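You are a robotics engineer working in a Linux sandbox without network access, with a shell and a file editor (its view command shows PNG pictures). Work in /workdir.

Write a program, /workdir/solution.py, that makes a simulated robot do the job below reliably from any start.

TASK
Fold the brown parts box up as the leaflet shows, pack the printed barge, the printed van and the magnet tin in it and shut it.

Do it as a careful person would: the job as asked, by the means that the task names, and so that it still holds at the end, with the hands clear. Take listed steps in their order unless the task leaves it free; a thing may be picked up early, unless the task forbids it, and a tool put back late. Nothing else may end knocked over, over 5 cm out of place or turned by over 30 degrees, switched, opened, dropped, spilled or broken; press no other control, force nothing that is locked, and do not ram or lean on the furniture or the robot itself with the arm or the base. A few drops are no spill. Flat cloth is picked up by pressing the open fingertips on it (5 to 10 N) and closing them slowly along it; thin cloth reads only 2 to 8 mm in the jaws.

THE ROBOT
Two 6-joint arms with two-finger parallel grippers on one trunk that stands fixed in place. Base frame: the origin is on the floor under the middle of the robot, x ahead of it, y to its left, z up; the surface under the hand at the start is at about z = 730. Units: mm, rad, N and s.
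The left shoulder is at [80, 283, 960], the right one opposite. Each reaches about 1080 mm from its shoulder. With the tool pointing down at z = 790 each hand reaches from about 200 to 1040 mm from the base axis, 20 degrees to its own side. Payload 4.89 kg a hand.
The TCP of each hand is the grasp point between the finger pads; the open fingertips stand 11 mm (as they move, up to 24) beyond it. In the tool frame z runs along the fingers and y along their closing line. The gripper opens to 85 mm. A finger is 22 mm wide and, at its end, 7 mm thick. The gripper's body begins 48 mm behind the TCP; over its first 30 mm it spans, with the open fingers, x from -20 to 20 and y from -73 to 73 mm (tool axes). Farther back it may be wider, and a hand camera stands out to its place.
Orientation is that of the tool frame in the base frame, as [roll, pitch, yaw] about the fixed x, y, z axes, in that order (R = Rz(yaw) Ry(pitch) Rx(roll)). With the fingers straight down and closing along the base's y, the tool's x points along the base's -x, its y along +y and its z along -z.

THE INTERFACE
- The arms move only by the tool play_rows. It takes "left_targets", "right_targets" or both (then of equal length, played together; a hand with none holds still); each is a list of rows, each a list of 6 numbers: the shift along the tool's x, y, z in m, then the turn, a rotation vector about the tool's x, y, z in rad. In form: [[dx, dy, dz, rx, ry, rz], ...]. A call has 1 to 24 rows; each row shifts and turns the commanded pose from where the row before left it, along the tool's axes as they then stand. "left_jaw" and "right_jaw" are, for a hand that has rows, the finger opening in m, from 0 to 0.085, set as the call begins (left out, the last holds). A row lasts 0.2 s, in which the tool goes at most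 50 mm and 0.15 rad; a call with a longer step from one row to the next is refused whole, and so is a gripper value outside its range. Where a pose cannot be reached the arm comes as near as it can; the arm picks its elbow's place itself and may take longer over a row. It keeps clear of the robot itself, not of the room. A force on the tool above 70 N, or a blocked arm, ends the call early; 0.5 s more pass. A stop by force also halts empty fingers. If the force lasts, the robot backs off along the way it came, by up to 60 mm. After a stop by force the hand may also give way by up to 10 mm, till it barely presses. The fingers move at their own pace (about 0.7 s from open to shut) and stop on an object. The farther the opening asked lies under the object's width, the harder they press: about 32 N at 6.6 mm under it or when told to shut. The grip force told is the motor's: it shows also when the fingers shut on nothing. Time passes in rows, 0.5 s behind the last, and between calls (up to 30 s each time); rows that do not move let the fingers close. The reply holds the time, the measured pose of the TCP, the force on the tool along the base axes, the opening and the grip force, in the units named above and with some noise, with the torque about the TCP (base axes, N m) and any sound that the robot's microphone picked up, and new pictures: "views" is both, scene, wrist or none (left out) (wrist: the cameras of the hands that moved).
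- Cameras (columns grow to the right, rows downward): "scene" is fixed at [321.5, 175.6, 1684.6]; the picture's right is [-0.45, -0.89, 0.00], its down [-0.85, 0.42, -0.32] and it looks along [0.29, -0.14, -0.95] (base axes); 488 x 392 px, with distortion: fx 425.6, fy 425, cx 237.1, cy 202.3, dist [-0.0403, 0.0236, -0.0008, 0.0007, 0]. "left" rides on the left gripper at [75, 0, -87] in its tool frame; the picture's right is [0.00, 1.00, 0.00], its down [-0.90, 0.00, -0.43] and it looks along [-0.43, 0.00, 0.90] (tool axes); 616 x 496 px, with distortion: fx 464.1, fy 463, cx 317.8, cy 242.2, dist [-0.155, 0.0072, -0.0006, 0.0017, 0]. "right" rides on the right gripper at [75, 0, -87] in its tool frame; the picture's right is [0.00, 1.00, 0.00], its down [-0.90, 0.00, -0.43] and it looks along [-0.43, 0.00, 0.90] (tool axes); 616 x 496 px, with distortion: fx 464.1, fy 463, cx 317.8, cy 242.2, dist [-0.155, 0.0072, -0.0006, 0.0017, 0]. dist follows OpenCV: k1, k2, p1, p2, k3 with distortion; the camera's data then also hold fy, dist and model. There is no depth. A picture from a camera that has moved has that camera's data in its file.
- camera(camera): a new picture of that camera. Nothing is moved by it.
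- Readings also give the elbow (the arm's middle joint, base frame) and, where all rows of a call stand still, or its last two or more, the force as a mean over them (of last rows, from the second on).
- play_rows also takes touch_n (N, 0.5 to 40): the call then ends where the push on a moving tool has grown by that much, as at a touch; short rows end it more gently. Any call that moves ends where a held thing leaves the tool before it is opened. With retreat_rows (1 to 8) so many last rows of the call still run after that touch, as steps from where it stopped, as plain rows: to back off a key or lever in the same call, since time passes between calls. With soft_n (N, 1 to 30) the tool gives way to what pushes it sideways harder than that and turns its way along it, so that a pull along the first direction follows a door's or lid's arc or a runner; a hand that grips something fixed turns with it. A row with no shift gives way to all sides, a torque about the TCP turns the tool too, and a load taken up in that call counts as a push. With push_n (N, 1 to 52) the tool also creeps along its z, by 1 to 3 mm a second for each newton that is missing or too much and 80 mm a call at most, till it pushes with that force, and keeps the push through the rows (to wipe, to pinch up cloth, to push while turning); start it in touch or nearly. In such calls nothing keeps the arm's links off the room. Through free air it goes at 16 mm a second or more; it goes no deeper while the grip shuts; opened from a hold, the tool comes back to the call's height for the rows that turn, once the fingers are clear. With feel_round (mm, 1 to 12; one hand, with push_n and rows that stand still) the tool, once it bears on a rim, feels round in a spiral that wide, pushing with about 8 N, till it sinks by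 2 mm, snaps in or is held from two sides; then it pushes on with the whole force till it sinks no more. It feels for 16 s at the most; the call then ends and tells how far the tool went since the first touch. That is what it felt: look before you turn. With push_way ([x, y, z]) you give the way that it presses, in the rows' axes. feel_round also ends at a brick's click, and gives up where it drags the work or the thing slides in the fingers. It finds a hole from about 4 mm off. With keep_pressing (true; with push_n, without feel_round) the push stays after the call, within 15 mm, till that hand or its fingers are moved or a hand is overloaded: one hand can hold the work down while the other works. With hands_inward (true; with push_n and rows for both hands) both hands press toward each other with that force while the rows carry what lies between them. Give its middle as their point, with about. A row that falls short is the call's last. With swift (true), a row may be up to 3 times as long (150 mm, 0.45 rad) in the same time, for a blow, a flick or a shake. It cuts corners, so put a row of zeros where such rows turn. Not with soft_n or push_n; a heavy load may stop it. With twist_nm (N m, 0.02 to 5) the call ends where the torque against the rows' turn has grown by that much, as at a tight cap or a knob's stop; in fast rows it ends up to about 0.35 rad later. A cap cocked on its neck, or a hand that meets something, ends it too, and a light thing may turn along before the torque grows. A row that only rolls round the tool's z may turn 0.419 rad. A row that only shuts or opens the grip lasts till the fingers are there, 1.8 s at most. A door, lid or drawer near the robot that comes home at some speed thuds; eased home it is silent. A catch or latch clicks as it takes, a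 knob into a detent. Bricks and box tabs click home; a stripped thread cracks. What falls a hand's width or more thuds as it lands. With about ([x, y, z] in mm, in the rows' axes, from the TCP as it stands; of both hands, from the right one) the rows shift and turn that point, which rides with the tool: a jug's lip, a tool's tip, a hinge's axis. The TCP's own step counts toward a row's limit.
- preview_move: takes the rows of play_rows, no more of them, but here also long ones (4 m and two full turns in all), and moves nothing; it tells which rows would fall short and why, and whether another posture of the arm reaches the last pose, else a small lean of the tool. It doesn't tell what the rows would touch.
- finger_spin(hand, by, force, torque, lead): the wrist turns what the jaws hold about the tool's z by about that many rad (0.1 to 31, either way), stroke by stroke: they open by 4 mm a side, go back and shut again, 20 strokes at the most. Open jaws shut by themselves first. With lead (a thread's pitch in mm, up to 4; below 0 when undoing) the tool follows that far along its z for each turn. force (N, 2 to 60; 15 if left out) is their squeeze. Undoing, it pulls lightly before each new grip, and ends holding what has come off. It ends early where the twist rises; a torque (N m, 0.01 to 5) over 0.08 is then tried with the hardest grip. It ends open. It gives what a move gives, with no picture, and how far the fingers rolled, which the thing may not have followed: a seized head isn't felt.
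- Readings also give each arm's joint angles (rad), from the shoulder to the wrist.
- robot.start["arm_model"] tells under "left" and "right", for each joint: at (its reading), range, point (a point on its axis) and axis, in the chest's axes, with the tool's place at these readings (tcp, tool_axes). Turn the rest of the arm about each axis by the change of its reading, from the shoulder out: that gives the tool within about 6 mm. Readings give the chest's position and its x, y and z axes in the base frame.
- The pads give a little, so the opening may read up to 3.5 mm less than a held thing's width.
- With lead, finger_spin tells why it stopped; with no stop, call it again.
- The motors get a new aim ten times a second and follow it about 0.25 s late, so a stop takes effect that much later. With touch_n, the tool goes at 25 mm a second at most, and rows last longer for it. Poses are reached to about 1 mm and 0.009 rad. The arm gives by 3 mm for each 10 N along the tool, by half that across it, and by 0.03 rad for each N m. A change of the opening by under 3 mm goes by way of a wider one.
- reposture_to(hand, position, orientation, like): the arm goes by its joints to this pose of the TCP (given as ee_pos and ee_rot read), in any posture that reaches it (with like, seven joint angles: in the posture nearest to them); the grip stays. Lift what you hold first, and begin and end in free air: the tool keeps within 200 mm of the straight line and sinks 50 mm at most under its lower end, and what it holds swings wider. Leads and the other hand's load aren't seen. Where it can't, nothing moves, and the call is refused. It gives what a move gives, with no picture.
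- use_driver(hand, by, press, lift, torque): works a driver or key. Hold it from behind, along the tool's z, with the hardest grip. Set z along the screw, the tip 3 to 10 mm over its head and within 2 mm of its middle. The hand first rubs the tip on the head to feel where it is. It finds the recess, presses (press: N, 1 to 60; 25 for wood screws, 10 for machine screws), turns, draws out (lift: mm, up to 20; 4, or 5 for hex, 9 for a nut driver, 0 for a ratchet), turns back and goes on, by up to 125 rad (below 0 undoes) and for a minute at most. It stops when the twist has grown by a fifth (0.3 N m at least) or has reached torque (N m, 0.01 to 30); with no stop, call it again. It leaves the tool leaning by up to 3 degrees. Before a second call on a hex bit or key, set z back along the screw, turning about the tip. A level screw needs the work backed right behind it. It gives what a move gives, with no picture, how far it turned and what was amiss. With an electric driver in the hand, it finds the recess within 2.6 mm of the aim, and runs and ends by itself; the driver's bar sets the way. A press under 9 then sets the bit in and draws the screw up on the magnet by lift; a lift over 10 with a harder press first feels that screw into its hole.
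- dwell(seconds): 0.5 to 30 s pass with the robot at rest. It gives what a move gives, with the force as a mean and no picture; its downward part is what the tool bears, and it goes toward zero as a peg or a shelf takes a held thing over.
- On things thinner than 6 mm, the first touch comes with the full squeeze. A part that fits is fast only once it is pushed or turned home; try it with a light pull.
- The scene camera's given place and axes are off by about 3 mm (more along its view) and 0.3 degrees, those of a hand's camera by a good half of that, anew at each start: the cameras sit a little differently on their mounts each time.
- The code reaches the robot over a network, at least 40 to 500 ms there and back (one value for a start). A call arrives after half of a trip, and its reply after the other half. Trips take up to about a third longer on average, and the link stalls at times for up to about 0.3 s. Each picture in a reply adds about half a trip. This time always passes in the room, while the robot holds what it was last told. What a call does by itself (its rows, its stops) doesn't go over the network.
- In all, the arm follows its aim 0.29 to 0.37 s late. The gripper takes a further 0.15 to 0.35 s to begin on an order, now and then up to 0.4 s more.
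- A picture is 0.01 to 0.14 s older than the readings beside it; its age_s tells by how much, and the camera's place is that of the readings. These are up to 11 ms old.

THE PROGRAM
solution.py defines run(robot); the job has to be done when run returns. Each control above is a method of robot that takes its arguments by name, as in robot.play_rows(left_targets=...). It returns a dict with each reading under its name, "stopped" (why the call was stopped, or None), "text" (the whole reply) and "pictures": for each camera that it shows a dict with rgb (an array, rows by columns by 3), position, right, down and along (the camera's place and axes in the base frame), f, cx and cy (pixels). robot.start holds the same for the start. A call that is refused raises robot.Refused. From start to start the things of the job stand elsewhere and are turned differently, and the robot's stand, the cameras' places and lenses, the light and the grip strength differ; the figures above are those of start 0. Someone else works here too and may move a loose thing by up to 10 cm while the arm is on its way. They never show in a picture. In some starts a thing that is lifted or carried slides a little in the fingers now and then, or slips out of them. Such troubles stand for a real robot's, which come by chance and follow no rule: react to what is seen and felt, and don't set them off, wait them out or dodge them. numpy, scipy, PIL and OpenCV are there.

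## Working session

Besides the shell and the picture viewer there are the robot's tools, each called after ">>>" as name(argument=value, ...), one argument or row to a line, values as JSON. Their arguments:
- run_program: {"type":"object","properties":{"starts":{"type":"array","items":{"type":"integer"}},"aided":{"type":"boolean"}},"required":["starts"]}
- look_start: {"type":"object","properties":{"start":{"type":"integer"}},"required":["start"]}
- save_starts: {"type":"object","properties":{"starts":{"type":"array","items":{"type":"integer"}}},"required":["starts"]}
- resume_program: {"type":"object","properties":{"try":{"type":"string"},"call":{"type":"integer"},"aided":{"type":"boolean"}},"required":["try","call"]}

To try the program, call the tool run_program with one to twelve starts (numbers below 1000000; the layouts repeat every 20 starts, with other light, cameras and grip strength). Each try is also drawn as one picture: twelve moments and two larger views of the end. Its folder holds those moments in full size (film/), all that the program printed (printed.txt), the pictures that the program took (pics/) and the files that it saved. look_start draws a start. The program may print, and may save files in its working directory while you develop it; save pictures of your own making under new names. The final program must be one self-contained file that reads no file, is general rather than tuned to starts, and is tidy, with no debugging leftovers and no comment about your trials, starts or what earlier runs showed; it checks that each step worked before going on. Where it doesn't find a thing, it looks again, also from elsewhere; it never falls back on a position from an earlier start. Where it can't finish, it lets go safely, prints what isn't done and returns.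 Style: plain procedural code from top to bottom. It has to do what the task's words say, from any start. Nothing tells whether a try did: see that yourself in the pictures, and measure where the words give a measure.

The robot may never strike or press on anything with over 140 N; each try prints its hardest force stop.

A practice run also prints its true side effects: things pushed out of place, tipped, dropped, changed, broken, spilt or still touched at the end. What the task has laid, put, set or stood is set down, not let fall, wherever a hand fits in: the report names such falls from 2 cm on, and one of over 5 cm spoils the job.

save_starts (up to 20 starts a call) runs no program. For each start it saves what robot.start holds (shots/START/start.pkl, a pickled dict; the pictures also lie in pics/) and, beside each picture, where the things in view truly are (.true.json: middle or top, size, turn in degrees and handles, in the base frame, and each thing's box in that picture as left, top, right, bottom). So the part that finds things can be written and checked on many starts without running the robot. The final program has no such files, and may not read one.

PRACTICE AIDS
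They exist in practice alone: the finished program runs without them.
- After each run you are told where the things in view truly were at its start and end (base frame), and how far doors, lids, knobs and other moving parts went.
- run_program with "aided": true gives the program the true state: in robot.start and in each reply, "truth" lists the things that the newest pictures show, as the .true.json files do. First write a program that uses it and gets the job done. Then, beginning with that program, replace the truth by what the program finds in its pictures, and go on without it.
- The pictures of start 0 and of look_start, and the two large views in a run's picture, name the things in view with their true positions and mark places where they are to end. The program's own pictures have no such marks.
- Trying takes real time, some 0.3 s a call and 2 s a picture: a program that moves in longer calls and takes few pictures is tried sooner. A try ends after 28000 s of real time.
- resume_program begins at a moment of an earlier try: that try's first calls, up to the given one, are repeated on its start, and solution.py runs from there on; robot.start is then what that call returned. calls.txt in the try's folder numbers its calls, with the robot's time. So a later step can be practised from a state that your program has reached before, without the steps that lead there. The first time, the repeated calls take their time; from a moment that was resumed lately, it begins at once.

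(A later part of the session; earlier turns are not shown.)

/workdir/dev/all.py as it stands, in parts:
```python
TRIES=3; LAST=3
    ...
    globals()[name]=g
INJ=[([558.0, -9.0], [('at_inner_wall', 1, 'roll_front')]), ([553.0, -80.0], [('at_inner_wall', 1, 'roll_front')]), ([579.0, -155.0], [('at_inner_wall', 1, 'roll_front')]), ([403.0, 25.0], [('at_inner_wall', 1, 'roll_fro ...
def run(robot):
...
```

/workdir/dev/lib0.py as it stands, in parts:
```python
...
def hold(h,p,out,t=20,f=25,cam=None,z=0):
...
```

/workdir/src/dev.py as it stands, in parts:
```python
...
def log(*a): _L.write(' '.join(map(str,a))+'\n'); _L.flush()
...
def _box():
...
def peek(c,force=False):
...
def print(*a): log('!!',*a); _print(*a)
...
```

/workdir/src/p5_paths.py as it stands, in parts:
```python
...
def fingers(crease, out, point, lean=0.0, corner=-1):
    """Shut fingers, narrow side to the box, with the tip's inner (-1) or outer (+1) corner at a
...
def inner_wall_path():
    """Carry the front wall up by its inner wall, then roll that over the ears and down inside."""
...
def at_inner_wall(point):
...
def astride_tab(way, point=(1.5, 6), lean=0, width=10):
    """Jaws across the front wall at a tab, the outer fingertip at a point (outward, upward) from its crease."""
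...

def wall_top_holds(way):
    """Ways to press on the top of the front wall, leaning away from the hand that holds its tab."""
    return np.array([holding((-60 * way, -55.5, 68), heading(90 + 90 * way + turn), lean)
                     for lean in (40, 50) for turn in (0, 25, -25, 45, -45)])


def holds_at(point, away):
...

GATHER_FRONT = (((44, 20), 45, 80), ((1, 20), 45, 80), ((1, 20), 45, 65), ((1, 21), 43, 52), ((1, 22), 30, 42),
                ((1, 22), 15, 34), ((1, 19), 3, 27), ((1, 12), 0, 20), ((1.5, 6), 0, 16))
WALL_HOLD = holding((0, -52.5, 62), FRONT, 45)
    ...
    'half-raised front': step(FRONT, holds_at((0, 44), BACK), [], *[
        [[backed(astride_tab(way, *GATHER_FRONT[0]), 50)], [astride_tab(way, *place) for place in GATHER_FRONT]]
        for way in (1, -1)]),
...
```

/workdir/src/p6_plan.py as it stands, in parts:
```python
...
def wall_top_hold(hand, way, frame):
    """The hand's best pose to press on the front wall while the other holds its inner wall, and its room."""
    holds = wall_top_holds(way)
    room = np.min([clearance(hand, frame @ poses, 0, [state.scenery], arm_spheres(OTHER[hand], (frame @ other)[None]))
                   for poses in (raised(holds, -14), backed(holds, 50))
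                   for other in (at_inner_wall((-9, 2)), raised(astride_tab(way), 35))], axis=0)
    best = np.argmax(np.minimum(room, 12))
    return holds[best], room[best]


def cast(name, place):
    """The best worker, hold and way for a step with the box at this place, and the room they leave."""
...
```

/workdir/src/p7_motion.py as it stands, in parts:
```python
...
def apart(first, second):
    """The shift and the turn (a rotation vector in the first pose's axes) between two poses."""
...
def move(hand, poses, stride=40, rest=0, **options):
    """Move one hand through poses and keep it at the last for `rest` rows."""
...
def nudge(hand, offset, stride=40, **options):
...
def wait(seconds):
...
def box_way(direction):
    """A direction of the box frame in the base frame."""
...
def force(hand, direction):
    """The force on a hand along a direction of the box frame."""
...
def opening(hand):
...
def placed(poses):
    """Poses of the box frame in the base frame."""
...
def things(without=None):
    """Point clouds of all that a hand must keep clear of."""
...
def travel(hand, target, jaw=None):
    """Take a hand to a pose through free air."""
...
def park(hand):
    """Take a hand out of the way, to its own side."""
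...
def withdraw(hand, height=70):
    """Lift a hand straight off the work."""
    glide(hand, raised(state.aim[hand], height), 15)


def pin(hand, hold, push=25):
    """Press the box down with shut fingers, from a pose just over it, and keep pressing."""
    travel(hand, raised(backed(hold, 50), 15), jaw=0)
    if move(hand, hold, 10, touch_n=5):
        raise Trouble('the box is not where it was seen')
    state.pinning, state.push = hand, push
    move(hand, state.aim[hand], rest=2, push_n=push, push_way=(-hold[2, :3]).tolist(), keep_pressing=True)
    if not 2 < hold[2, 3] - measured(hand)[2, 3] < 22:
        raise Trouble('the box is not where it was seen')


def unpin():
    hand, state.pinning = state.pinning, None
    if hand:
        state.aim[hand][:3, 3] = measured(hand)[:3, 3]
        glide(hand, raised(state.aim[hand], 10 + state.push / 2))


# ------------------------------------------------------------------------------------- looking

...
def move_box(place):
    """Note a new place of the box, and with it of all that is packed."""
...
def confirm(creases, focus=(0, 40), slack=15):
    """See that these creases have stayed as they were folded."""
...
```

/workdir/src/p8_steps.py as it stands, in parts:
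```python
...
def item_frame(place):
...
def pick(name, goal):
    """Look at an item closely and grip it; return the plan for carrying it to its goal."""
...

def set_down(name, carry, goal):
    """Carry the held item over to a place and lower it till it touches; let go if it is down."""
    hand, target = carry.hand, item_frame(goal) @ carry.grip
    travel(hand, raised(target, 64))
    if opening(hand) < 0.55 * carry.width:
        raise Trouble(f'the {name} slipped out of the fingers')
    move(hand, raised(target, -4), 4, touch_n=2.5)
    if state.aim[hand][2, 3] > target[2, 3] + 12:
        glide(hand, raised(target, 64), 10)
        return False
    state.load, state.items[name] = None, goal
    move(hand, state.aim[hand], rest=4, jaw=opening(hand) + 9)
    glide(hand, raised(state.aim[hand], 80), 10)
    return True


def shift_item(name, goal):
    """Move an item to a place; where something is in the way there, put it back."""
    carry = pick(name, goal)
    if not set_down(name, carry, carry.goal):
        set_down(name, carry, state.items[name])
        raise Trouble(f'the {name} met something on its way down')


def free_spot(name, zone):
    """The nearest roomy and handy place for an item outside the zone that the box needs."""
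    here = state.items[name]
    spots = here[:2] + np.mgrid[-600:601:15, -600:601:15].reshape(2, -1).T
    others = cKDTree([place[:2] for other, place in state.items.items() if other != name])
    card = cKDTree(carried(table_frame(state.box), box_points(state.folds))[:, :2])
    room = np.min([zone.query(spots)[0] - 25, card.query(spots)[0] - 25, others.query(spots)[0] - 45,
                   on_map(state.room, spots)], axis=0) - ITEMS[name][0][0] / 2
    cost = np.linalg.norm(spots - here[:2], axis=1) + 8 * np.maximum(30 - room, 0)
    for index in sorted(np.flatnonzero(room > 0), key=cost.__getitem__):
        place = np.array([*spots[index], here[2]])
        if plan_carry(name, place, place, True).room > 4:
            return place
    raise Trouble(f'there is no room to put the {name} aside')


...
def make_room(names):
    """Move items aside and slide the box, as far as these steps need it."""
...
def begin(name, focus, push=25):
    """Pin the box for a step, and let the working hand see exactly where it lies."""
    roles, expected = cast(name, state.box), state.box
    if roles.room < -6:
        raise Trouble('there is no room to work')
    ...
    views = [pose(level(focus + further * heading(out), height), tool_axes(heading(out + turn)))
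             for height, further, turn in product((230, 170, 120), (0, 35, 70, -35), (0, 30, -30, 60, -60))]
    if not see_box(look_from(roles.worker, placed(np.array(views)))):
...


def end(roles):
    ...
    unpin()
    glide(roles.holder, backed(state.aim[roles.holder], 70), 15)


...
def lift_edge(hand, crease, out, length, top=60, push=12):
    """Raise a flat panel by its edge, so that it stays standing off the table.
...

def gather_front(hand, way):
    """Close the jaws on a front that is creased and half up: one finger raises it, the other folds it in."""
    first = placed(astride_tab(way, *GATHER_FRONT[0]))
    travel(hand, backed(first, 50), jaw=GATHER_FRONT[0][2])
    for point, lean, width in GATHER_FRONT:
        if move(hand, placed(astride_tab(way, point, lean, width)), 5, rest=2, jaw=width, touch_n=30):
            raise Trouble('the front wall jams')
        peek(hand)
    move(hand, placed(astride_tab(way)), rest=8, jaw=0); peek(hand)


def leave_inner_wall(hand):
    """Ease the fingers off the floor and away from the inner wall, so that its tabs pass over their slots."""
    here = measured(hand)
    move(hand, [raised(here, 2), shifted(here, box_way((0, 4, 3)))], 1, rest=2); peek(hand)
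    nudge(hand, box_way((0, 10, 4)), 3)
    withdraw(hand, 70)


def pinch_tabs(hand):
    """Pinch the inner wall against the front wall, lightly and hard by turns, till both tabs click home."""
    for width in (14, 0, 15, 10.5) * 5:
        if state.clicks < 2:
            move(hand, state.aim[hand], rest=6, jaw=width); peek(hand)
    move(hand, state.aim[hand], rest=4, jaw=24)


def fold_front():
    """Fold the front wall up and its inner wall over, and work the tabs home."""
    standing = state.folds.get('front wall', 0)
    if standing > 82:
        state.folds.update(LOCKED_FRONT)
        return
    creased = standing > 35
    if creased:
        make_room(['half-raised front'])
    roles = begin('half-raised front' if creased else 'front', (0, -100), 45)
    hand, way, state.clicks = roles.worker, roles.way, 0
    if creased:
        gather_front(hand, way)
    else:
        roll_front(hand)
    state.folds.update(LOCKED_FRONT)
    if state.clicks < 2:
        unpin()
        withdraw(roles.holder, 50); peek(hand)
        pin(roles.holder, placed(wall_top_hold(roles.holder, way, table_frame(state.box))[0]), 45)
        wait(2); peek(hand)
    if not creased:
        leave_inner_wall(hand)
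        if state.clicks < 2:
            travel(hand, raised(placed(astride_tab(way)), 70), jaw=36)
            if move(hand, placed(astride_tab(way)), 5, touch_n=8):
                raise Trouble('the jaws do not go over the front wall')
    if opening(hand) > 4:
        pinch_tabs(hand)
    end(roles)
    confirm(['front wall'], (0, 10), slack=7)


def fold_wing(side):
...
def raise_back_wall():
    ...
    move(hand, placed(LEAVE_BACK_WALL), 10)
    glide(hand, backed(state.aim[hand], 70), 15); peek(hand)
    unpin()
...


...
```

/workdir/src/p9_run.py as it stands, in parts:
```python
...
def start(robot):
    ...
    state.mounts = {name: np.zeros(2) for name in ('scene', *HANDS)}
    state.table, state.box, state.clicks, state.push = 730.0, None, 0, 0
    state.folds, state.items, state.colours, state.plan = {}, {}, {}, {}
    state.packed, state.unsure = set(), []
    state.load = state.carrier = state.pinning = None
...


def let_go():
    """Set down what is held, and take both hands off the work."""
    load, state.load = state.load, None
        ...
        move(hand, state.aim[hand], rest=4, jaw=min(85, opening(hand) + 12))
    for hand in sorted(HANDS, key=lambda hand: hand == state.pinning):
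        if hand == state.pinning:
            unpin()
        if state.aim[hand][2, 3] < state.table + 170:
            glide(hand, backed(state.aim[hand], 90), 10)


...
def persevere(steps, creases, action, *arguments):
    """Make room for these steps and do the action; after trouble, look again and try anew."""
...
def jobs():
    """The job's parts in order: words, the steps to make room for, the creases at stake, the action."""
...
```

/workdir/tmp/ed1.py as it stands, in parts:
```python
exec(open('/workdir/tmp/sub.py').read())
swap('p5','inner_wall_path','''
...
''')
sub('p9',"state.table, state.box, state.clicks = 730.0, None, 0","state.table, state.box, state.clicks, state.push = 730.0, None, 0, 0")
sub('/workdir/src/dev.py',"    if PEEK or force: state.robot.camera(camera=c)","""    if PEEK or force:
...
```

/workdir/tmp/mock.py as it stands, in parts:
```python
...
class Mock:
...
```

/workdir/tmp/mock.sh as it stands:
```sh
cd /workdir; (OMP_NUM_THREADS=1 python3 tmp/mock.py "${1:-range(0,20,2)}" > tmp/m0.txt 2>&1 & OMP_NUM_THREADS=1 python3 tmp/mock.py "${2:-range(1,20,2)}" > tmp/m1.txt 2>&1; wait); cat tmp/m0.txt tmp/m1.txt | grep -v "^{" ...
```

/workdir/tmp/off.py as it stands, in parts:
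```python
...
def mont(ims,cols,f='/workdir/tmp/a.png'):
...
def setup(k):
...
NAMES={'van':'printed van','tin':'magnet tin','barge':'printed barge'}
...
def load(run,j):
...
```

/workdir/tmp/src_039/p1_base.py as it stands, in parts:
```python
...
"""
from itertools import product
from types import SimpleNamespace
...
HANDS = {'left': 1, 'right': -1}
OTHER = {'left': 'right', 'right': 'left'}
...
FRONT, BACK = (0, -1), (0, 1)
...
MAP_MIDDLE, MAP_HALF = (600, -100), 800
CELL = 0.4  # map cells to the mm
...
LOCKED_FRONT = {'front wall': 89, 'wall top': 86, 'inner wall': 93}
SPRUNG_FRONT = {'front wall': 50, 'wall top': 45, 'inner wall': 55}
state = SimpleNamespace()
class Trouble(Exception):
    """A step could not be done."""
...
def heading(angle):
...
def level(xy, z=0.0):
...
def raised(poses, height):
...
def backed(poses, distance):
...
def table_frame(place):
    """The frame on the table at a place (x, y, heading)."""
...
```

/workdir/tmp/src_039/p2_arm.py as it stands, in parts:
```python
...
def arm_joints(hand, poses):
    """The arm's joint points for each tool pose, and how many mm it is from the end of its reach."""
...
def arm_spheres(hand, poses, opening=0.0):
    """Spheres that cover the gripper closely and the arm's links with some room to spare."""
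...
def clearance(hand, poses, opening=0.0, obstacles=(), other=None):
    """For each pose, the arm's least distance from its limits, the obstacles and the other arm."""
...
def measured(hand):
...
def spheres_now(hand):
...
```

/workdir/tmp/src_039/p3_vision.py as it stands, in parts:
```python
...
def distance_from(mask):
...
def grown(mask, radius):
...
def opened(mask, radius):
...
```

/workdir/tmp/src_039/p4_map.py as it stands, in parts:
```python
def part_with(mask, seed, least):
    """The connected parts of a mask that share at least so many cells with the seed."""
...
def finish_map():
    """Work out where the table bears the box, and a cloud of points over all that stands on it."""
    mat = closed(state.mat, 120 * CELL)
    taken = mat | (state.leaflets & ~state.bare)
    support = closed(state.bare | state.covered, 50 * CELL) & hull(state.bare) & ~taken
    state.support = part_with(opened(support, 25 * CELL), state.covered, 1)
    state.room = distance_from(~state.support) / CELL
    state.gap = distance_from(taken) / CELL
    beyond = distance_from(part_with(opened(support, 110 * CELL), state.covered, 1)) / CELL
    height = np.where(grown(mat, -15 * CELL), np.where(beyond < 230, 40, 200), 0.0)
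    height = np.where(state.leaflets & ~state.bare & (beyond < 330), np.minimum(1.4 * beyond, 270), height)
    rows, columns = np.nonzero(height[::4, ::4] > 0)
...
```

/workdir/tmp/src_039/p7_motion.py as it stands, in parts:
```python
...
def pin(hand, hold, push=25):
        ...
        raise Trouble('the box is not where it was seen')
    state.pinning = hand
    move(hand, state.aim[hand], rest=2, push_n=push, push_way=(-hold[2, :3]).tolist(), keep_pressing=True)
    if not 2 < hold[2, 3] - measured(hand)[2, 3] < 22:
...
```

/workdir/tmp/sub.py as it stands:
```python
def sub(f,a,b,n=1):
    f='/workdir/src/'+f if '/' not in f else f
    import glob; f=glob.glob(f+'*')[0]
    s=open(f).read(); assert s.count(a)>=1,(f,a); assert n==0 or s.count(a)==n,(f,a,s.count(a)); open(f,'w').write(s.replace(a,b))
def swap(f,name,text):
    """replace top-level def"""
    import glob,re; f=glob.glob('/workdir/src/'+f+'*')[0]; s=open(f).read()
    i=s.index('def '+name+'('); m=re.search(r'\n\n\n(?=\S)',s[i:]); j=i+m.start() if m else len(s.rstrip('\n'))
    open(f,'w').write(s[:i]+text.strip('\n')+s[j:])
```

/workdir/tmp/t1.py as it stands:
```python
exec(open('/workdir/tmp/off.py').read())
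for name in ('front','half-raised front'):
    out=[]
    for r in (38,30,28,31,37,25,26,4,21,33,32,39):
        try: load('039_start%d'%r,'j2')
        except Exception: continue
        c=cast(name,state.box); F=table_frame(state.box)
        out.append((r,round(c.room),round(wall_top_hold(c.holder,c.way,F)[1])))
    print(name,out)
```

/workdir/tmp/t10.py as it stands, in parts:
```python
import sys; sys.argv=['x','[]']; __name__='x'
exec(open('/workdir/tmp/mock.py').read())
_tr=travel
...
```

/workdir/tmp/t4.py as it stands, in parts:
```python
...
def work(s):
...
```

View /workdir/tmp/a.png

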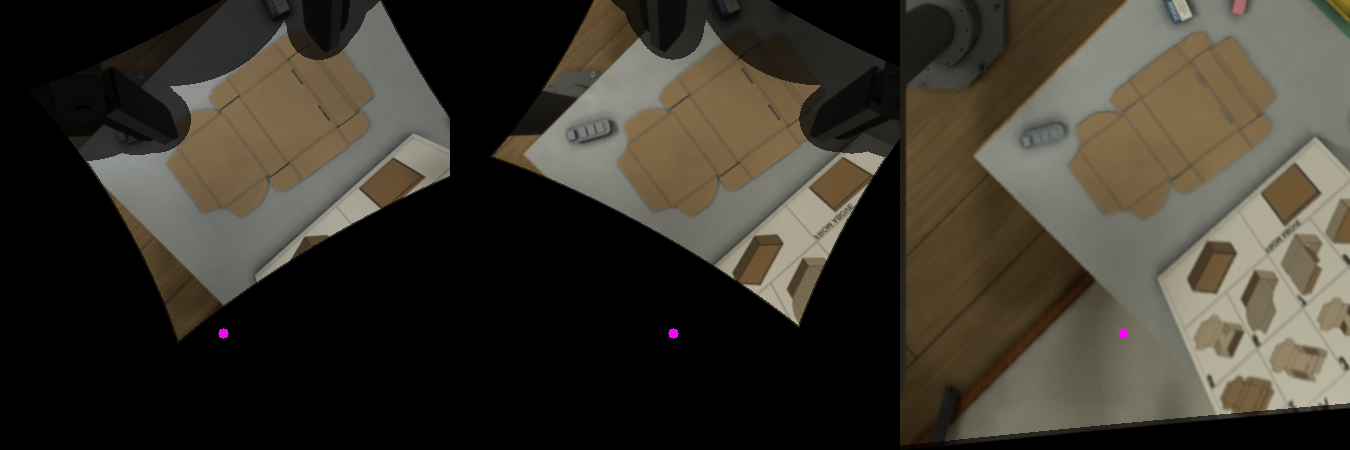

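```bash
cd /workdir; sed -n 1,45p src/p3*.py | grep -A4 "def disc\|def grown\|def opened"; cat > tmp/ed2.py <<'EOF'
exec(open('/workdir/tmp/sub.py').read())
sub('p4',"""    state.room = distance_from(~state.support) / CELL
""","""    broad = grown(part_with(opened(support, 200 * CELL), state.covered, 1), 45 * CELL)
    state.room = distance_from(~(state.support & broad)) / CELL
""")
sub('p4','''    """Work out where the table bears the box, and a cloud of points over all that stands on it."""''','''    """Work out where the table bears the box, and a cloud of points over all that stands on it.

    Only the broad part round the box counts as room: past a narrow neck, the grey may be a wall's.
    """''')
swap('p5','wall_top_holds','''
def wall_top_holds(way):
    """Ways to press on the top of the front wall, leaning away from the hand that holds its inner wall."""
    return np.array([fingers((-68 * way, -56.5), heading(90 + 90 * way + turn), (0, 61), lean, 1)
                     for turn in (0, 25, -25, 45, -45) for lean in (40, 50)])
''')
sub('p6',"np.argmax(np.minimum(room, 12))","np.argmax(np.minimum(room, 7))")
swap('p7','glide','''
def retreat(hand, poses, stride=15, **options):
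    """A move that ends in free air, where the arm's small offset and the force's zero are taken anew."""
    move(hand, poses, stride, rest=3, **options)
    state.aim[hand], state.zero[hand] = measured(hand), np.array(state.reading[hand + '_force'])


def glide(hand, poses, stride=40, **options):
    """A move through free air that has to arrive."""
    retreat(hand, poses, stride, **options)
    if np.linalg.norm(apart(state.aim[hand], np.reshape(poses, (-1, 4, 4))[-1])[0]) > 20:
        raise Trouble(f'the {hand} arm fell short')
''')
sub('p7',"    glide(hand, raised(state.aim[hand], height), 15)","    retreat(hand, raised(state.aim[hand], height))")
sub('p7',"    state.pinning, state.push = hand, push\n","    state.pinning = hand\n")
swap('p7','unpin','''
def unpin():
    """Lift the hand that pins the box.  Its aim has crept well under where it stands."""
    hand, state.pinning = state.pinning, None
    if hand:
        state.aim[hand][:3, 3] = measured(hand)[:3, 3]
        retreat(hand, raised(state.aim[hand], state.reading[hand + '_force'][2] / 2 + 12), 40)
''')
sub('p9',"state.table, state.box, state.clicks, state.push = 730.0, None, 0, 0","state.table, state.box, state.clicks = 730.0, None, 0")
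sub('p8',"    glide(roles.holder, backed(state.aim[roles.holder], 70), 15)","    retreat(roles.holder, backed(state.aim[roles.holder], 70))")
sub('p8',"    glide(hand, backed(state.aim[hand], 70), 15); peek(hand)","    retreat(hand, backed(state.aim[hand], 70))")
sub('p8',"""             for height, further, turn in product((230, 170, 120), (0, 35, 70, -35), (0, 30, -30, 60, -60))]""",
"""             for turns in ((0, 30, -30, 60, -60), (90, -90))
             for height, further, turn in product((230, 170, 120), (0, 35, 70, -35), turns)]""")
swap('p8','roll_front','''
def box_felt(hand, expected):
    """Set the box's place right lengthwise, by where the fingers that bear on its front have come to lie."""
    forward = box_way(level(FRONT))
    move_box(state.box + forward * (apart(placed(expected), measured(hand))[0] @ forward))


def roll_front(hand):
    """Fold the flat front over the ears, push its inner wall hard against them, and drag that down.

    The fingers end standing on the floor, where they keep the inner wall from springing back.
    """
    lift_edge(hand, (0, -111), FRONT, 45, top=70)
    path = placed(inner_wall_path())
    travel(hand, raised(path[0], 20))
    state.folds.update(SPRUNG_FRONT)
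    move(hand, path[:-6], 7)
    move(hand, path[-6:], 4)
    reach = -19
    while True:
        move(hand, placed(at_inner_wall((reach, 11))), 3, rest=3)
        push = force(hand, level(BACK))
        if push > 29:
            break
        reach += min(6, (40 - push) / 4)
        if reach > 28 or reach > 0 and push < 3:
            raise Trouble('the inner wall does not bear on the fingers')
    move(hand, placed(np.array([at_inner_wall((reach, -6)), at_inner_wall((reach - 6, -6))])), 2, rest=3)
''')
swap('p8','gather_front','''
def gather_front(hand, way):
    """Close the jaws on a front that is creased and half up: one finger raises it, the other folds it in."""
    wide = [placed(astride_tab(way, (reach, 20), 45, 80)) for reach in (46, 16, -14)]
    travel(hand, backed(wide[0], 50), jaw=80)
    move(hand, wide[:2], 6)
    if not move(hand, wide[2], 2, touch_n=6):
        raise Trouble('the front wall is not where it was seen')
    box_felt(hand, astride_tab(way, (0, 20), 45, 80)); peek(hand)
    for point, lean, width in GATHER_FRONT:
        move(hand, placed(astride_tab(way, point, lean, width)), 5, rest=2, jaw=width); peek(hand)
        if opening(hand) > width + 8:
            raise Trouble('the inner wall jams')
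    move(hand, placed(astride_tab(way)), rest=8, jaw=0)
''')
sub('p5',"""GATHER_FRONT = (((44, 20), 45, 80), ((1, 20), 45, 80), ((1, 20), 45, 65), ((1, 21), 43, 52), ((1, 22), 30, 42),
                ((1, 22), 15, 34), ((1, 19), 3, 27), ((1, 12), 0, 20), ((1.5, 6), 0, 16))""",
"""GATHER_FRONT = (((1, 20), 45, 65), ((1, 21), 43, 52), ((1, 22), 30, 42), ((1, 22), 15, 34), ((1, 19), 3, 27),
                ((1, 12), 0, 20), ((1.5, 6), 0, 16))""")
sub('p5',"[[backed(astride_tab(way, *GATHER_FRONT[0]), 50)], [astride_tab(way, *place) for place in GATHER_FRONT]]","[[backed(astride_tab(way, (46, 20), 45, 80), 50)], [astride_tab(way, *place) for place in GATHER_FRONT]]")
sub('p8',"1, rest=2); peek(hand)\n    nudge(hand, box_way((0, 10, 4)), 3)","1, rest=2)\n    nudge(hand, box_way((0, 10, 4)), 3)")
swap('p8','pinch_tabs','''
def pinch_tabs(hand):
    """Pinch the inner wall against the front wall, lightly and hard by turns, till both tabs click home."""
    for width in (14, 0, 15, 10.5) * 4:
        if state.clicks < 2:
            move(hand, state.aim[hand], rest=6, jaw=width)
    move(hand, state.aim[hand], rest=4, jaw=opening(hand) + 14)
''')
swap('p8','fold_front','''
def fold_front():
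    """Fold the front wall up and its inner wall over, and press on their top till the tabs are home."""
    standing = state.folds.get('front wall', 0)
    if standing > 82:
        state.folds.update(LOCKED_FRONT)
        return
    creased = standing > 35
    if creased:
        make_room(['half-raised front'])
    roles = begin('half-raised front' if creased else 'front', (0, -100), 45)
    hand, way, state.clicks = roles.worker, roles.way, 0
    if creased:
        gather_front(hand, way)
    else:
        roll_front(hand)
    state.folds.update(LOCKED_FRONT)
    unpin()
    withdraw(roles.holder, 50)
    box_felt(hand, astride_tab(way) if creased else at_inner_wall((-8, 2))); peek(hand); log('   FELT', _box())
    pin(roles.holder, placed(wall_top_hold(roles.holder, way, table_frame(state.box))[0]), 45)
    wait(2)
    if not creased:
        leave_inner_wall(hand)
        if state.clicks < 2:
            travel(hand, raised(placed(astride_tab(way)), 70), jaw=36)
            if move(hand, placed(astride_tab(way)), 5, touch_n=8):
                raise Trouble('the jaws do not go over the front wall')
    if opening(hand) > 4:
        pinch_tabs(hand)
    end(roles)
    confirm(['front wall'], (0, 10), slack=7)
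''')
swap('p8','set_down','''
def set_down(name, carry, goal):
    """Carry the held item over to a place and lower it; let go if it touches down where it should."""
    hand, target = carry.hand, item_frame(goal) @ carry.grip
    travel(hand, raised(target, 64))
    if opening(hand) < 0.55 * carry.width:
        raise Trouble(f'the {name} slipped out of the fingers')
    touched = move(hand, raised(target, -7), 4, touch_n=2.5)
    if not touched or state.aim[hand][2, 3] > target[2, 3] + 12:
        glide(hand, raised(target, 64), 10)
        return False
    state.load, state.items[name] = None, goal
    move(hand, state.aim[hand], rest=4, jaw=opening(hand) + 9)
    retreat(hand, raised(state.aim[hand], 80), 10)
    return True
''')
swap('p8','shift_item','''
def shift_item(name, goal):
    """Move an item to a place; if it finds no proper footing there, put it back and shun that place."""
    carry = pick(name, goal)
    if not set_down(name, carry, carry.goal):
        state.shunned.append(goal[:2])
        set_down(name, carry, state.items[name])
        raise Trouble(f'the {name} found no footing')
''')
sub('p8',"others = cKDTree([place[:2] for other, place in state.items.items() if other != name])","others = cKDTree([place[:2] for other, place in state.items.items() if other != name] + state.shunned)")
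sub('p9',"state.packed, state.unsure = set(), []","state.packed, state.unsure, state.shunned = set(), [], []")
swap('p9','let_go','''
def let_go(hand):
    """Set down what a hand holds, and take it off the work."""
    if state.load and hand == state.carrier:
        state.load = None
        if opening(hand) > 10:
            move(hand, raised(state.aim[hand], state.table + 18 - state.aim[hand][2, 3]), 4, touch_n=2.5)
    if hand == state.pinning:
        unpin()
    if state.aim[hand][2, 3] < state.table + 170:
        if opening(hand) > 4:
            move(hand, state.aim[hand], rest=4, jaw=min(85, opening(hand) + 14))
        retreat(hand, backed(state.aim[hand], 90), 10)
''')
sub('p9',"""            let_go()
""","""            for hand in sorted(HANDS, key=lambda hand: hand == state.pinning):
                with suppress(Trouble):
                    let_go(hand)
""")
sub('p1',"from itertools import product","from contextlib import suppress\nfrom itertools import product")
EOF
python3 tmp/ed2.py; python3 tmp/t1.py
cat > tmp/t2.py <<'EOF'
exec(open('/workdir/tmp/off.py').read())
ims=[];seen=set()
for f in sorted(glob.glob('/workdir/runs/0[34][3789]_start*/ck_j0.pkl'))[::-1]:
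    r=f.split('/')[-2]; k=int(r.split('start')[1])%20
    if k in seen or int(r[:3])<37: continue
    seen.add(k); load(r,'j0'); finish_map()
    im=np.zeros(state.bare.shape+(3,),np.uint8)
    im[state.support]=(90,90,90); im[state.room>0]=(200,200,200); im[state.covered]=(0,120,200); im[state.leaflets&~state.bare]=(200,0,0); im[state.mat]=(0,160,0)
    for p in state.items.values(): cv2.circle(im,np.int32((p[:2]-MAP_MIDDLE+MAP_HALF)*CELL),8,(255,0,255),-1)
    im=cv2.resize(im[60:620,110:560],None,fx=.45,fy=.45); cv2.putText(im,r[9:],(5,20),0,.6,(255,255,255)); ims.append(im)
mont(ims,7)
EOF
python3 tmp/t2.py
```

```text
def disc(radius):
    size = 2 * int(round(radius)) + 1
    return cv2.getStructuringElement(cv2.MORPH_ELLIPSE, (size, size))


--
def grown(mask, radius):
    return distance_from(mask) <= radius if radius >= 0 else distance_from(~mask) > -radius
front [(38, 6, 6), (30, 6, 7), (28, 6, 7), (31, 4, 7), (37, 6, 7), (25, 4, 7), (26, 6, 7), (4, 6, 7), (21, 6, 7), (33, 4, 5), (32, 6, 7)]
half-raised front [(38, 6, 6), (30, 5, 5), (28, 7, 7), (31, 7, 7), (37, 7, 7), (25, 7, 7), (26, 7, 7), (4, 7, 7), (21, 7, 7), (33, 7, 7), (32, 7, 7)]
```

View /workdir/tmp/a.png

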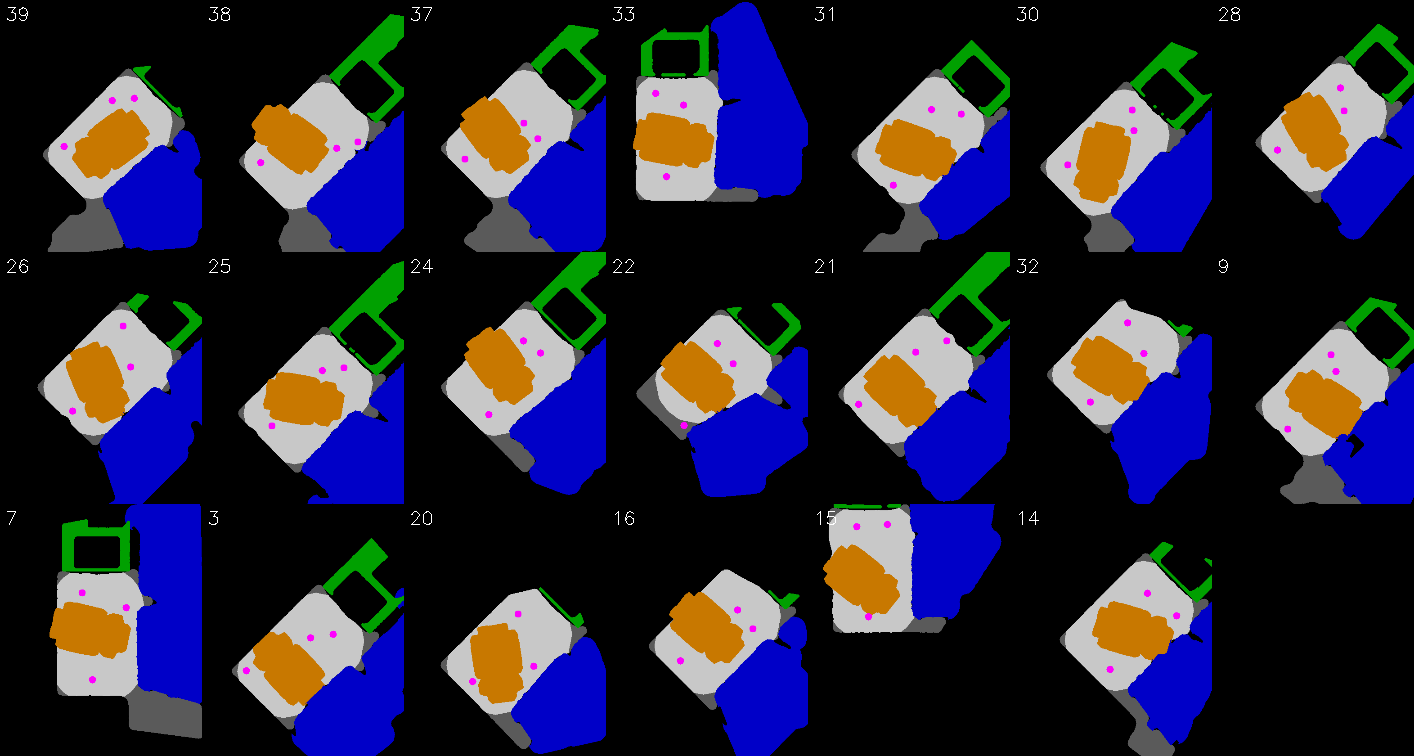

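```bash
cd /workdir; python3 - <<'EOF'
exec(open('/workdir/tmp/sub.py').read())
sub('p4',"""    broad = grown(part_with(opened(support, 200 * CELL), state.covered, 1), 45 * CELL)
    state.room = distance_from(~(state.support & broad)) / CELL
""","""    beyond = distance_from(part_with(opened(support, 110 * CELL), state.covered, 1)) / CELL
    state.room = distance_from(~state.support | (beyond > 42)) / CELL
""")
sub('p4',"""    beyond = distance_from(part_with(opened(support, 110 * CELL), state.covered, 1)) / CELL
    height""","    height")
EOF
python3 tmp/t2.py; sed -n 1,200p tmp/mock.py | head -70
```

```text
# kinematic mock: python3 tmp/mock.py A B
exec(open('/workdir/tmp/off.py').read().replace('def start(k)','def start0(k)').replace('pic,T=start(k)','pic,T=start0(k)'))
import traceback
def peek(*a): pass
def why(h,path,op,other):
    C,R,sp=arm_spheres(h,path,op); a=arm_joints(h,path)
    bar=np.linalg.norm(np.maximum(C[...,[0,2]]-[160,800],0),axis=-1)-R; sc=state.scenery.query(C)[0]-R-4
    ot=(np.linalg.norm(C[:,:,None]-other[0][0],axis=-1)-R[:,None]-other[1]).min(2)
    v={'reach':sp.min(),'bar':bar.min(),'scen':sc.min(),'arm':ot.min()}; k=min(v,key=v.get)
    ex={'reach':'spin%.0f'%abs(a.spin).max(),'bar':bar.min(0).argmin(),'scen':sc.min(0).argmin(),'arm':ot.min(0).argmin()}[k]
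    return f'{h[0]} {k} {ex} at {np.round(path[-1][:3,3])} {CUR[0]}'
class Mock:
    class Refused(Exception): pass
    def __init__(s,st): s.start=st; s.t=0; s.n=0; s.op={h:85. for h in HANDS}; state.reading=st; s.P={h:measured(h) for h in HANDS}; s.worst={}
    def rd(s,stopped=None):
        r={'stopped':stopped,'text':'','clock':s.t}; s.n+=1
        for h in HANDS: r.update({h+'_ee_pos':s.P[h][:3,3].copy(),h+'_ee_rot':Rotation.from_matrix(s.P[h][:3,:3]).as_euler('xyz'),h+'_force':np.zeros(3),h+'_opening':s.op[h]})
        return r
    def dwell(s,seconds): s.t+=seconds; return s.rd()
    def play_rows(s,**k):
        fr=sys._getframe(1); names=[]
        while fr: names.append(fr.f_code.co_name); fr=fr.f_back
        names=[n for n in names if n not in('play','move','nudge','glide')]; stopped=None
        for h in HANDS:
            if h+'_targets' not in k: continue
            if h+'_jaw' in k:
                assert 0<=k[h+'_jaw']<=0.085; s.op[h]=k[h+'_jaw']*1000
                if names[0]=='pick' and s.op[h]==0: s.op[h]=sys._getframe(3).f_locals['width']
            path=[]
            for r in k[h+'_targets']:
                assert np.linalg.norm(r[:3])<=0.05 and np.linalg.norm(r[3:])<=0.15
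                s.P[h]=s.P[h]@pose(np.array(r[:3])*1000,Rotation.from_rotvec(r[3:]).as_matrix()); path.append(s.P[h])
            if 'push_n' in k: s.P[h]=raised(s.P[h],-8)
            o=OTHER[h]; c=clearance(h,np.array(path),s.op[h],[state.scenery],arm_spheres(o,s.P[o][None],s.op[o])).min()
            key='<'.join(names[:2])
            if c<-3 and len(k[h+'_targets']) and not (names[0]=='slide_box' and 'right_targets' in k and 'left_targets' in k): s.worst[key]=min(s.worst.get(key,(0,)),(round(c),why(h,np.array(path),s.op[h],arm_spheres(o,s.P[o][None],s.op[o]))))
            n=len(path)
            if 'touch_n' in k and names[0] in('touch_table','slide_box','set_down'):
                stopped='touch'; s.P[h]=raised(s.P[h],{'touch_table':4,'slide_box':8,'set_down':4}[names[0]])
        s.t+=n*0.2+0.8; TIME[names[0]]=TIME.get(names[0],0)+n*0.2+0.8
        return s.rd(stopped)
CUR=[None]; TIME={}
_pick=pick
def pick(name,goal): CUR[0]=name; return _pick(name,goal)
take_picture=lambda name:{'name':name}
see_box=lambda *a:True
note_items=lambda p,names,*a:set(names)
force=lambda *a:13
top_view=top_view
_lid=lid_is_down
def lid_is_down():
    try: _lid()
    except KeyError: pass
    return True
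_mr=best_place
def best_place(n):
    r=_mr(n)
    if np.any(r!=state.box): EV.append('slide%s'%np.round(r-state.box))
    return r
_si=shift_item
def shift_item(n,g):
    if not in_box(g): EV.append('%s%s'%(n,np.round(g-state.items[n])[:2]))
    _si(n,g)
KS=eval(sys.argv[1])
if __name__=='__main__':
  for k in KS:
    st=pickle.load(open(f'/workdir/shots/{k}/start.pkl','rb')); m=Mock(st); start(m); EV=[]; t0=time.time()
    pic,T=setup(k); state.items={n:np.array([*T[x]['centre'][:2],T[x]['yaw']]) for n,x in NAMES.items() if x in T}
    for name in state.items:
        spot = np.int32((state.items[name][:2] - MAP_MIDDLE + MAP_HALF) * CELL)
```

View /workdir/tmp/a.png

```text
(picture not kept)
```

```bash
cd /workdir; grep -n "beyond" src/p4*.py; python3 - <<'EOF'
s=open('/workdir/tmp/mock.py').read()
s=s.replace("def peek(*a): pass","def peek(*a): pass\nlog=_box=peek")
s=s.replace("force=lambda *a:13","force=lambda *a:13 if sys._getframe(1).f_code.co_name!='roll_front' else 15+sys._getframe(1).f_locals['reach']*2+10\nbox_felt=lambda *a:None")
s=s.replace("'set_down':4}","'set_down':7}")
open('/workdir/tmp/mock.py','w').write(s)
EOF
nproc; timeout 560 sh tmp/mock.sh | cut -c1-330
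```

```text
39:    beyond = distance_from(part_with(opened(support, 110 * CELL), state.covered, 1)) / CELL
40:    state.room = distance_from(~state.support | (beyond > 42)) / CELL
42:    height = np.where(grown(mat, -15 * CELL), np.where(beyond < 230, 40, 200), 0.0)
43:    height = np.where(state.leaflets & ~state.bare & (beyond < 330), np.minimum(1.4 * beyond, 270), height)
2
0 ok 988s 323 calls ['barge[-105.  -90.]', 'slide[ 0.  0. 20.]'] {} 11s
fold_front: the left hand has no free way
1 ok 901s 299 calls ['slide[-75. -45.   0.]'] {} 4s
2 ok 963s 312 calls ['slide[-60.  45. -40.]', 'slide[-15.   0.   0.]'] {} 14s
3 ok 980s 321 calls ['slide[-60. -75.   0.]', 'slide[-15. 105.  40.]'] {'pin<fold_front': (-4, 'r arm 5 at [622. 108. 815.] tin')} 12s
4 ok 946s 310 calls ['slide[45. 60.  0.]', 'slide[-75. -45.   0.]'] {} 5s
5 ok 943s 305 calls ['slide[-60.   0.   0.]'] {} 4s
6 FAIL fold and lock the front wall: ['  File "/workdir/tmp/mock.py", line 79, in <module>', '    ~~~~~~~~~^^^^^^^^', '  File "<string>", line 1547, in fold_front', '  File "<string>", line 951, in travel'] 322s 108 calls [] {} 2s
7 ok 943s 311 calls ['slide[30. 15. 20.]', 'slide[-30.   0.   0.]'] {} 6s
8 ok 916s 304 calls ['slide[-15.  30.   0.]', 'slide[-45. -30.   0.]'] {} 4s
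9 ok 941s 310 calls ['slide[-75. -15.   0.]', 'slide[15. 30.  0.]'] {'pin<fold_front': (-4, 'r arm 5 at [750.  66. 815.] tin')} 6s
10 ok 955s 310 calls ['slide[ 15. -90.   0.]'] {} 7s
11 ok 985s 319 calls ['slide[  0. -45.   0.]', 'slide[-75.   0.   0.]', 'tin[-30.   0.]'] {} 5s
12 ok 934s 306 calls ['slide[-15. -15.   0.]', 'slide[-60. -30.   0.]'] {} 4s
13 ok 952s 312 calls ['slide[  0. -15.  20.]', 'slide[-30. -45.   0.]'] {} 7s
14 ok 980s 320 calls ['slide[-45. -15.   0.]', 'slide[-75. -30.  20.]', 'van[-90. -30.]'] {'retreat<travel': (-18, 'l reach spin148 at [744. -49. 823.] tin'), 'pin<begin': (-15, 'l reach spin148 at [720. -56. 765.] tin')} 9s
15 ok 1048s 338 calls ['slide[120. 135.  20.]', 'barge[ 150. -330.]', 'slide[ -75. -165.    0.]'] {'pin<fold_front': (-4, 'l arm 5 at [ 360. -225.  815.] barge')} 49s
16 ok 958s 315 calls ['slide[30. 45.  0.]', 'slide[-30. -75.   0.]', 'van[-15. -15.]'] {} 6s
17 ok 969s 318 calls ['slide[30. 45.  0.]', 'van[ 45. -15.]', 'slide[-60. -60.   0.]'] {} 37s
18 ok 967s 318 calls ['slide[  0. 105.  40.]', 'tin[-75.   0.]'] {'pin<fold_front': (-4, 'r arm 5 at [693.  18. 815.] tin')} 6s
19 ok 991s 321 calls ['slide[-90.  15.   0.]', 'barge[ 465. -210.]'] {'pin<fold_front': (-4, 'l arm 9 at [729.  68. 815.] barge')} 28s
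```

```bash
cd /workdir; tail -22 tmp/mock.py; cat src/p[0-9]*.py | sed -n '1547p'
```

```text
_si=shift_item
def shift_item(n,g):
    if not in_box(g): EV.append('%s%s'%(n,np.round(g-state.items[n])[:2]))
    _si(n,g)
KS=eval(sys.argv[1])
if __name__=='__main__':
  for k in KS:
    st=pickle.load(open(f'/workdir/shots/{k}/start.pkl','rb')); m=Mock(st); start(m); EV=[]; t0=time.time()
    pic,T=setup(k); state.items={n:np.array([*T[x]['centre'][:2],T[x]['yaw']]) for n,x in NAMES.items() if x in T}
    for name in state.items:
        spot = np.int32((state.items[name][:2] - MAP_MIDDLE + MAP_HALF) * CELL)
        state.bare |= cv2.circle(np.zeros(state.bare.shape, np.uint8), spot, int(45 * CELL), 1, -1) > 0
    finish_map(); TRIES=1; res='ok'
    try:
        for h in HANDS: glide(h,raised(state.aim[h],max(0,1050-state.aim[h][2,3])),jaw=0); park(h)
        for j in jobs()[1:]:
            if j[3] is pack and j[-1] not in state.items: continue
            persevere(*j[1:])
        for h in HANDS: park(h)
    except Trouble as e: res='FAIL %s: %s'%(j[0],traceback.format_exc().split('\n')[-9:-1:2])
    print(k,res,'%ds %d calls'%(m.t,m.n),EV,m.worst,'%.0fs'%(time.time()-t0),flush=True)
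  print({k:round(v/len(KS)) for k,v in TIME.items()})
    pin(roles.holder, placed(wall_top_hold(roles.holder, way, table_frame(state.box))[0]), 45)
```

```bash
cd /workdir; cat > tmp/t3.py <<'EOF'
import sys; sys.argv=['x','[]']
src=open('/workdir/tmp/mock.py').read().split("KS=eval")[0]
exec(src)
_pin=pin
def pin(hand,hold,push=25):
    o=spheres_now(OTHER[hand]); T=raised(backed(hold,50),15)
    print('  pin',hand,sys._getframe(1).f_code.co_name,np.round(np.linalg.inv(table_frame(state.box))@hold,2)[:3,2:].T.ravel(),'spin %.0f'%arm_joints(hand,hold[None]).spin[0],'from spin %.0f'%arm_joints(hand,state.aim[hand][None]).spin[0],'room',clearance(hand,[hold,T],0,[state.scenery],o),clearance(hand,[hold,T],0,things()))
    _pin(hand,hold,push)
for k in (6,14,1):
    st=pickle.load(open(f'/workdir/shots/{k}/start.pkl','rb')); m=Mock(st); start(m); EV=[]
    pic,T=setup(k); state.items={n:np.array([*T[x]['centre'][:2],T[x]['yaw']]) for n,x in NAMES.items() if x in T}
    finish_map(); TRIES=1; print(k)
    try:
        for h in HANDS: glide(h,raised(state.aim[h],max(0,1050-state.aim[h][2,3])),jaw=0); park(h)
        for j in jobs()[1:(99 if k==14 else 4)]:
            if j[3] is pack and j[-1] not in state.items: continue
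            persevere(*j[1:])
    except Trouble as e: print('FAIL',j[0])
    print(m.worst,state.box)
EOF
python3 tmp/t3.py
```

```text
6
  pin left begin [  0.5  -0.   -0.9 -30.    0.   34.8] spin -11 from spin 31 room [92. 92.] [ 4.  62.1]
  pin right begin [-0.5 -0.  -0.9 30.   0.  34.8] spin -149 from spin -6 room [92.  88.5] [ 4.  30.7]
  pin left begin [-0.  -0.5 -0.9  0.  56.  34.8] spin 96 from spin 31 room [92. 92.] [ 4.2 40. ]
  pin left fold_front [  0.5   0.5  -0.6 -75.9 -64.4  84.9] spin -69 from spin 96 room [-2.5  4.6] [13.3 64.8]
fold_front: the left hand has no free way
FAIL fold and lock the front wall
{} [600.  -71.  337.9]
14
  pin left begin [  0.5  -0.   -0.9 -30.   -0.   34.8] spin 50 from spin 31 room [92. 92.] [ 4.  62.1]
  pin right begin [-0.5 -0.  -0.9 30.   0.  34.8] spin -101 from spin 14 room [92. 92.] [ 4.  30.7]
  pin left begin [-0.  -0.5 -0.9 -0.  56.  34.8] spin 147 from spin 31 room [  5.8 -18.4] [  4.2 -18.4]
  pin left fold_front [  0.5   0.5  -0.6 -75.9 -64.4  84.9] spin 0 from spin 147 room [-2.5 50.9] [13.3 64.8]
  pin left begin [  0.5  -0.   -0.9 -26.  162.   34.8] spin 34 from spin 31 room [92. 92.] [ 4.  62.1]
  pin right begin [ -0.5   0.   -0.9  26.  162.   34.8] spin -117 from spin 41 room [92.  90.2] [ 4.  34.6]
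  pin right begin [ -0.    0.5  -0.9  -0.  133.   34.8] spin -15 from spin 41 room [92. 92.] [ 3.9 62.1]
  pin right begin [  0.    0.7  -0.7  -0.  -69.5  79. ] spin -21 from spin 41 room [92. 92.] [ 6.6 64.7]
  pin right begin [  0.    0.7  -0.7  -0.  -69.5  79. ] spin -21 from spin -9 room [92. 92.] [ 6.6 64.7]
{'retreat<travel': (-18, 'l reach spin148 at [744. -49. 823.] None'), 'pin<pin': (-15, 'l reach spin148 at [720. -56. 765.] None')} [ 591.  -101.   306.1]
1
  pin left begin [  0.5  -0.   -0.9 -30.   -0.   34.8] spin 19 from spin 31 room [92. 92.] [ 4.  62.1]
  pin right begin [-0.5 -0.  -0.9 30.  -0.  34.8] spin -123 from spin -2 room [92. 92.] [ 4.  30.7]
  pin left begin [-0.  -0.5 -0.9 -0.  56.  34.8] spin 124 from spin 31 room [83.4 92. ] [ 4.2 40. ]
  pin left fold_front [  0.5   0.5  -0.6 -75.9 -64.4  84.9] spin -34 from spin 124 room [-2.5 39.7] [13.3 64.8]
{} [558.   -9.  314.8]
```

```bash
cd /workdir; cat > tmp/t4.py <<'EOF'
exec(open('/workdir/tmp/off.py').read())
for r in (38,30,28,31,37,25,26,33,22,39):
    load('043_start%d'%r,'j2'); c=cast('front',state.box); F=table_frame(state.box); hand=c.holder; way=c.way
    holds=wall_top_holds(way); out=[]
    for other in (at_inner_wall((-9, 2)), raised(astride_tab(way), 35)):
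        out.append(np.round(np.min([clearance(hand, F @ poses, 0, [state.scenery], arm_spheres(OTHER[hand], (F @ other)[None])) for poses in (raised(holds, -14), backed(holds, 50))],axis=0)).astype(int))
    print(r,hand,way,*out)
C,R,_=arm_spheres(hand,F@raised(holds[:1],-14)); o=arm_spheres(OTHER[hand],(F@at_inner_wall((-9,2)))[None])
g=np.linalg.norm(C[0][:,None]-o[0][0],axis=-1)-R[:,None]-o[1]; i=np.unravel_index(g.argmin(),g.shape); print(i,g.min())
EOF
python3 tmp/t4.py
```

```text
38 right 1 [  4   6   5 -27   2   5 -47 -88  -5   0] [ 60  77   6 -27  58  75 -47 -88  53  70]
30 left 1 [-16   6  -8   7 -17   5 -57 -62 -11   0] [ 39  68  31  59  48  75 -14 -16  53  70]
28 left 1 [ 4  6  5  7  2  5  2  7 -5  0] [60 77 57 75 58 75 49 69 53 70]
31 left 1 [ 4  6  5  7  2  5  5  7 -5  0] [60 77 57 75 58 75 52 69 53 70]
37 left 1 [ 4  6  5  7  2  5  5  7 -5  0] [60 77 57 65 58 75 52 69 53 70]
25 left 1 [ 4  6  5  7  2  5  5  7 -5  0] [60 77 57 75 58 75 52 69 53 70]
26 left 1 [ 4  6 -5  7  2  5 -9  7 -5  0] [60 77 45 70 58 75 32 55 53 70]
33 left 1 [  4  -2  -5 -48   2   5   5 -11  -5   0] [ 35  -2  -5 -48  58  75  14 -11  53  70]
22 left 1 [ 4  6  5  7  2  5  5  7 -5  0] [60 77 57 75 58 71 52 46 53 31]
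39 left -1 [   4    4    2    5  -29  -65   -5    0  -74 -118] [  30    4   43   16  -29  -65   53   26  -74 -118]
(np.int64(9), np.int64(12)) 4.070453418550493
```

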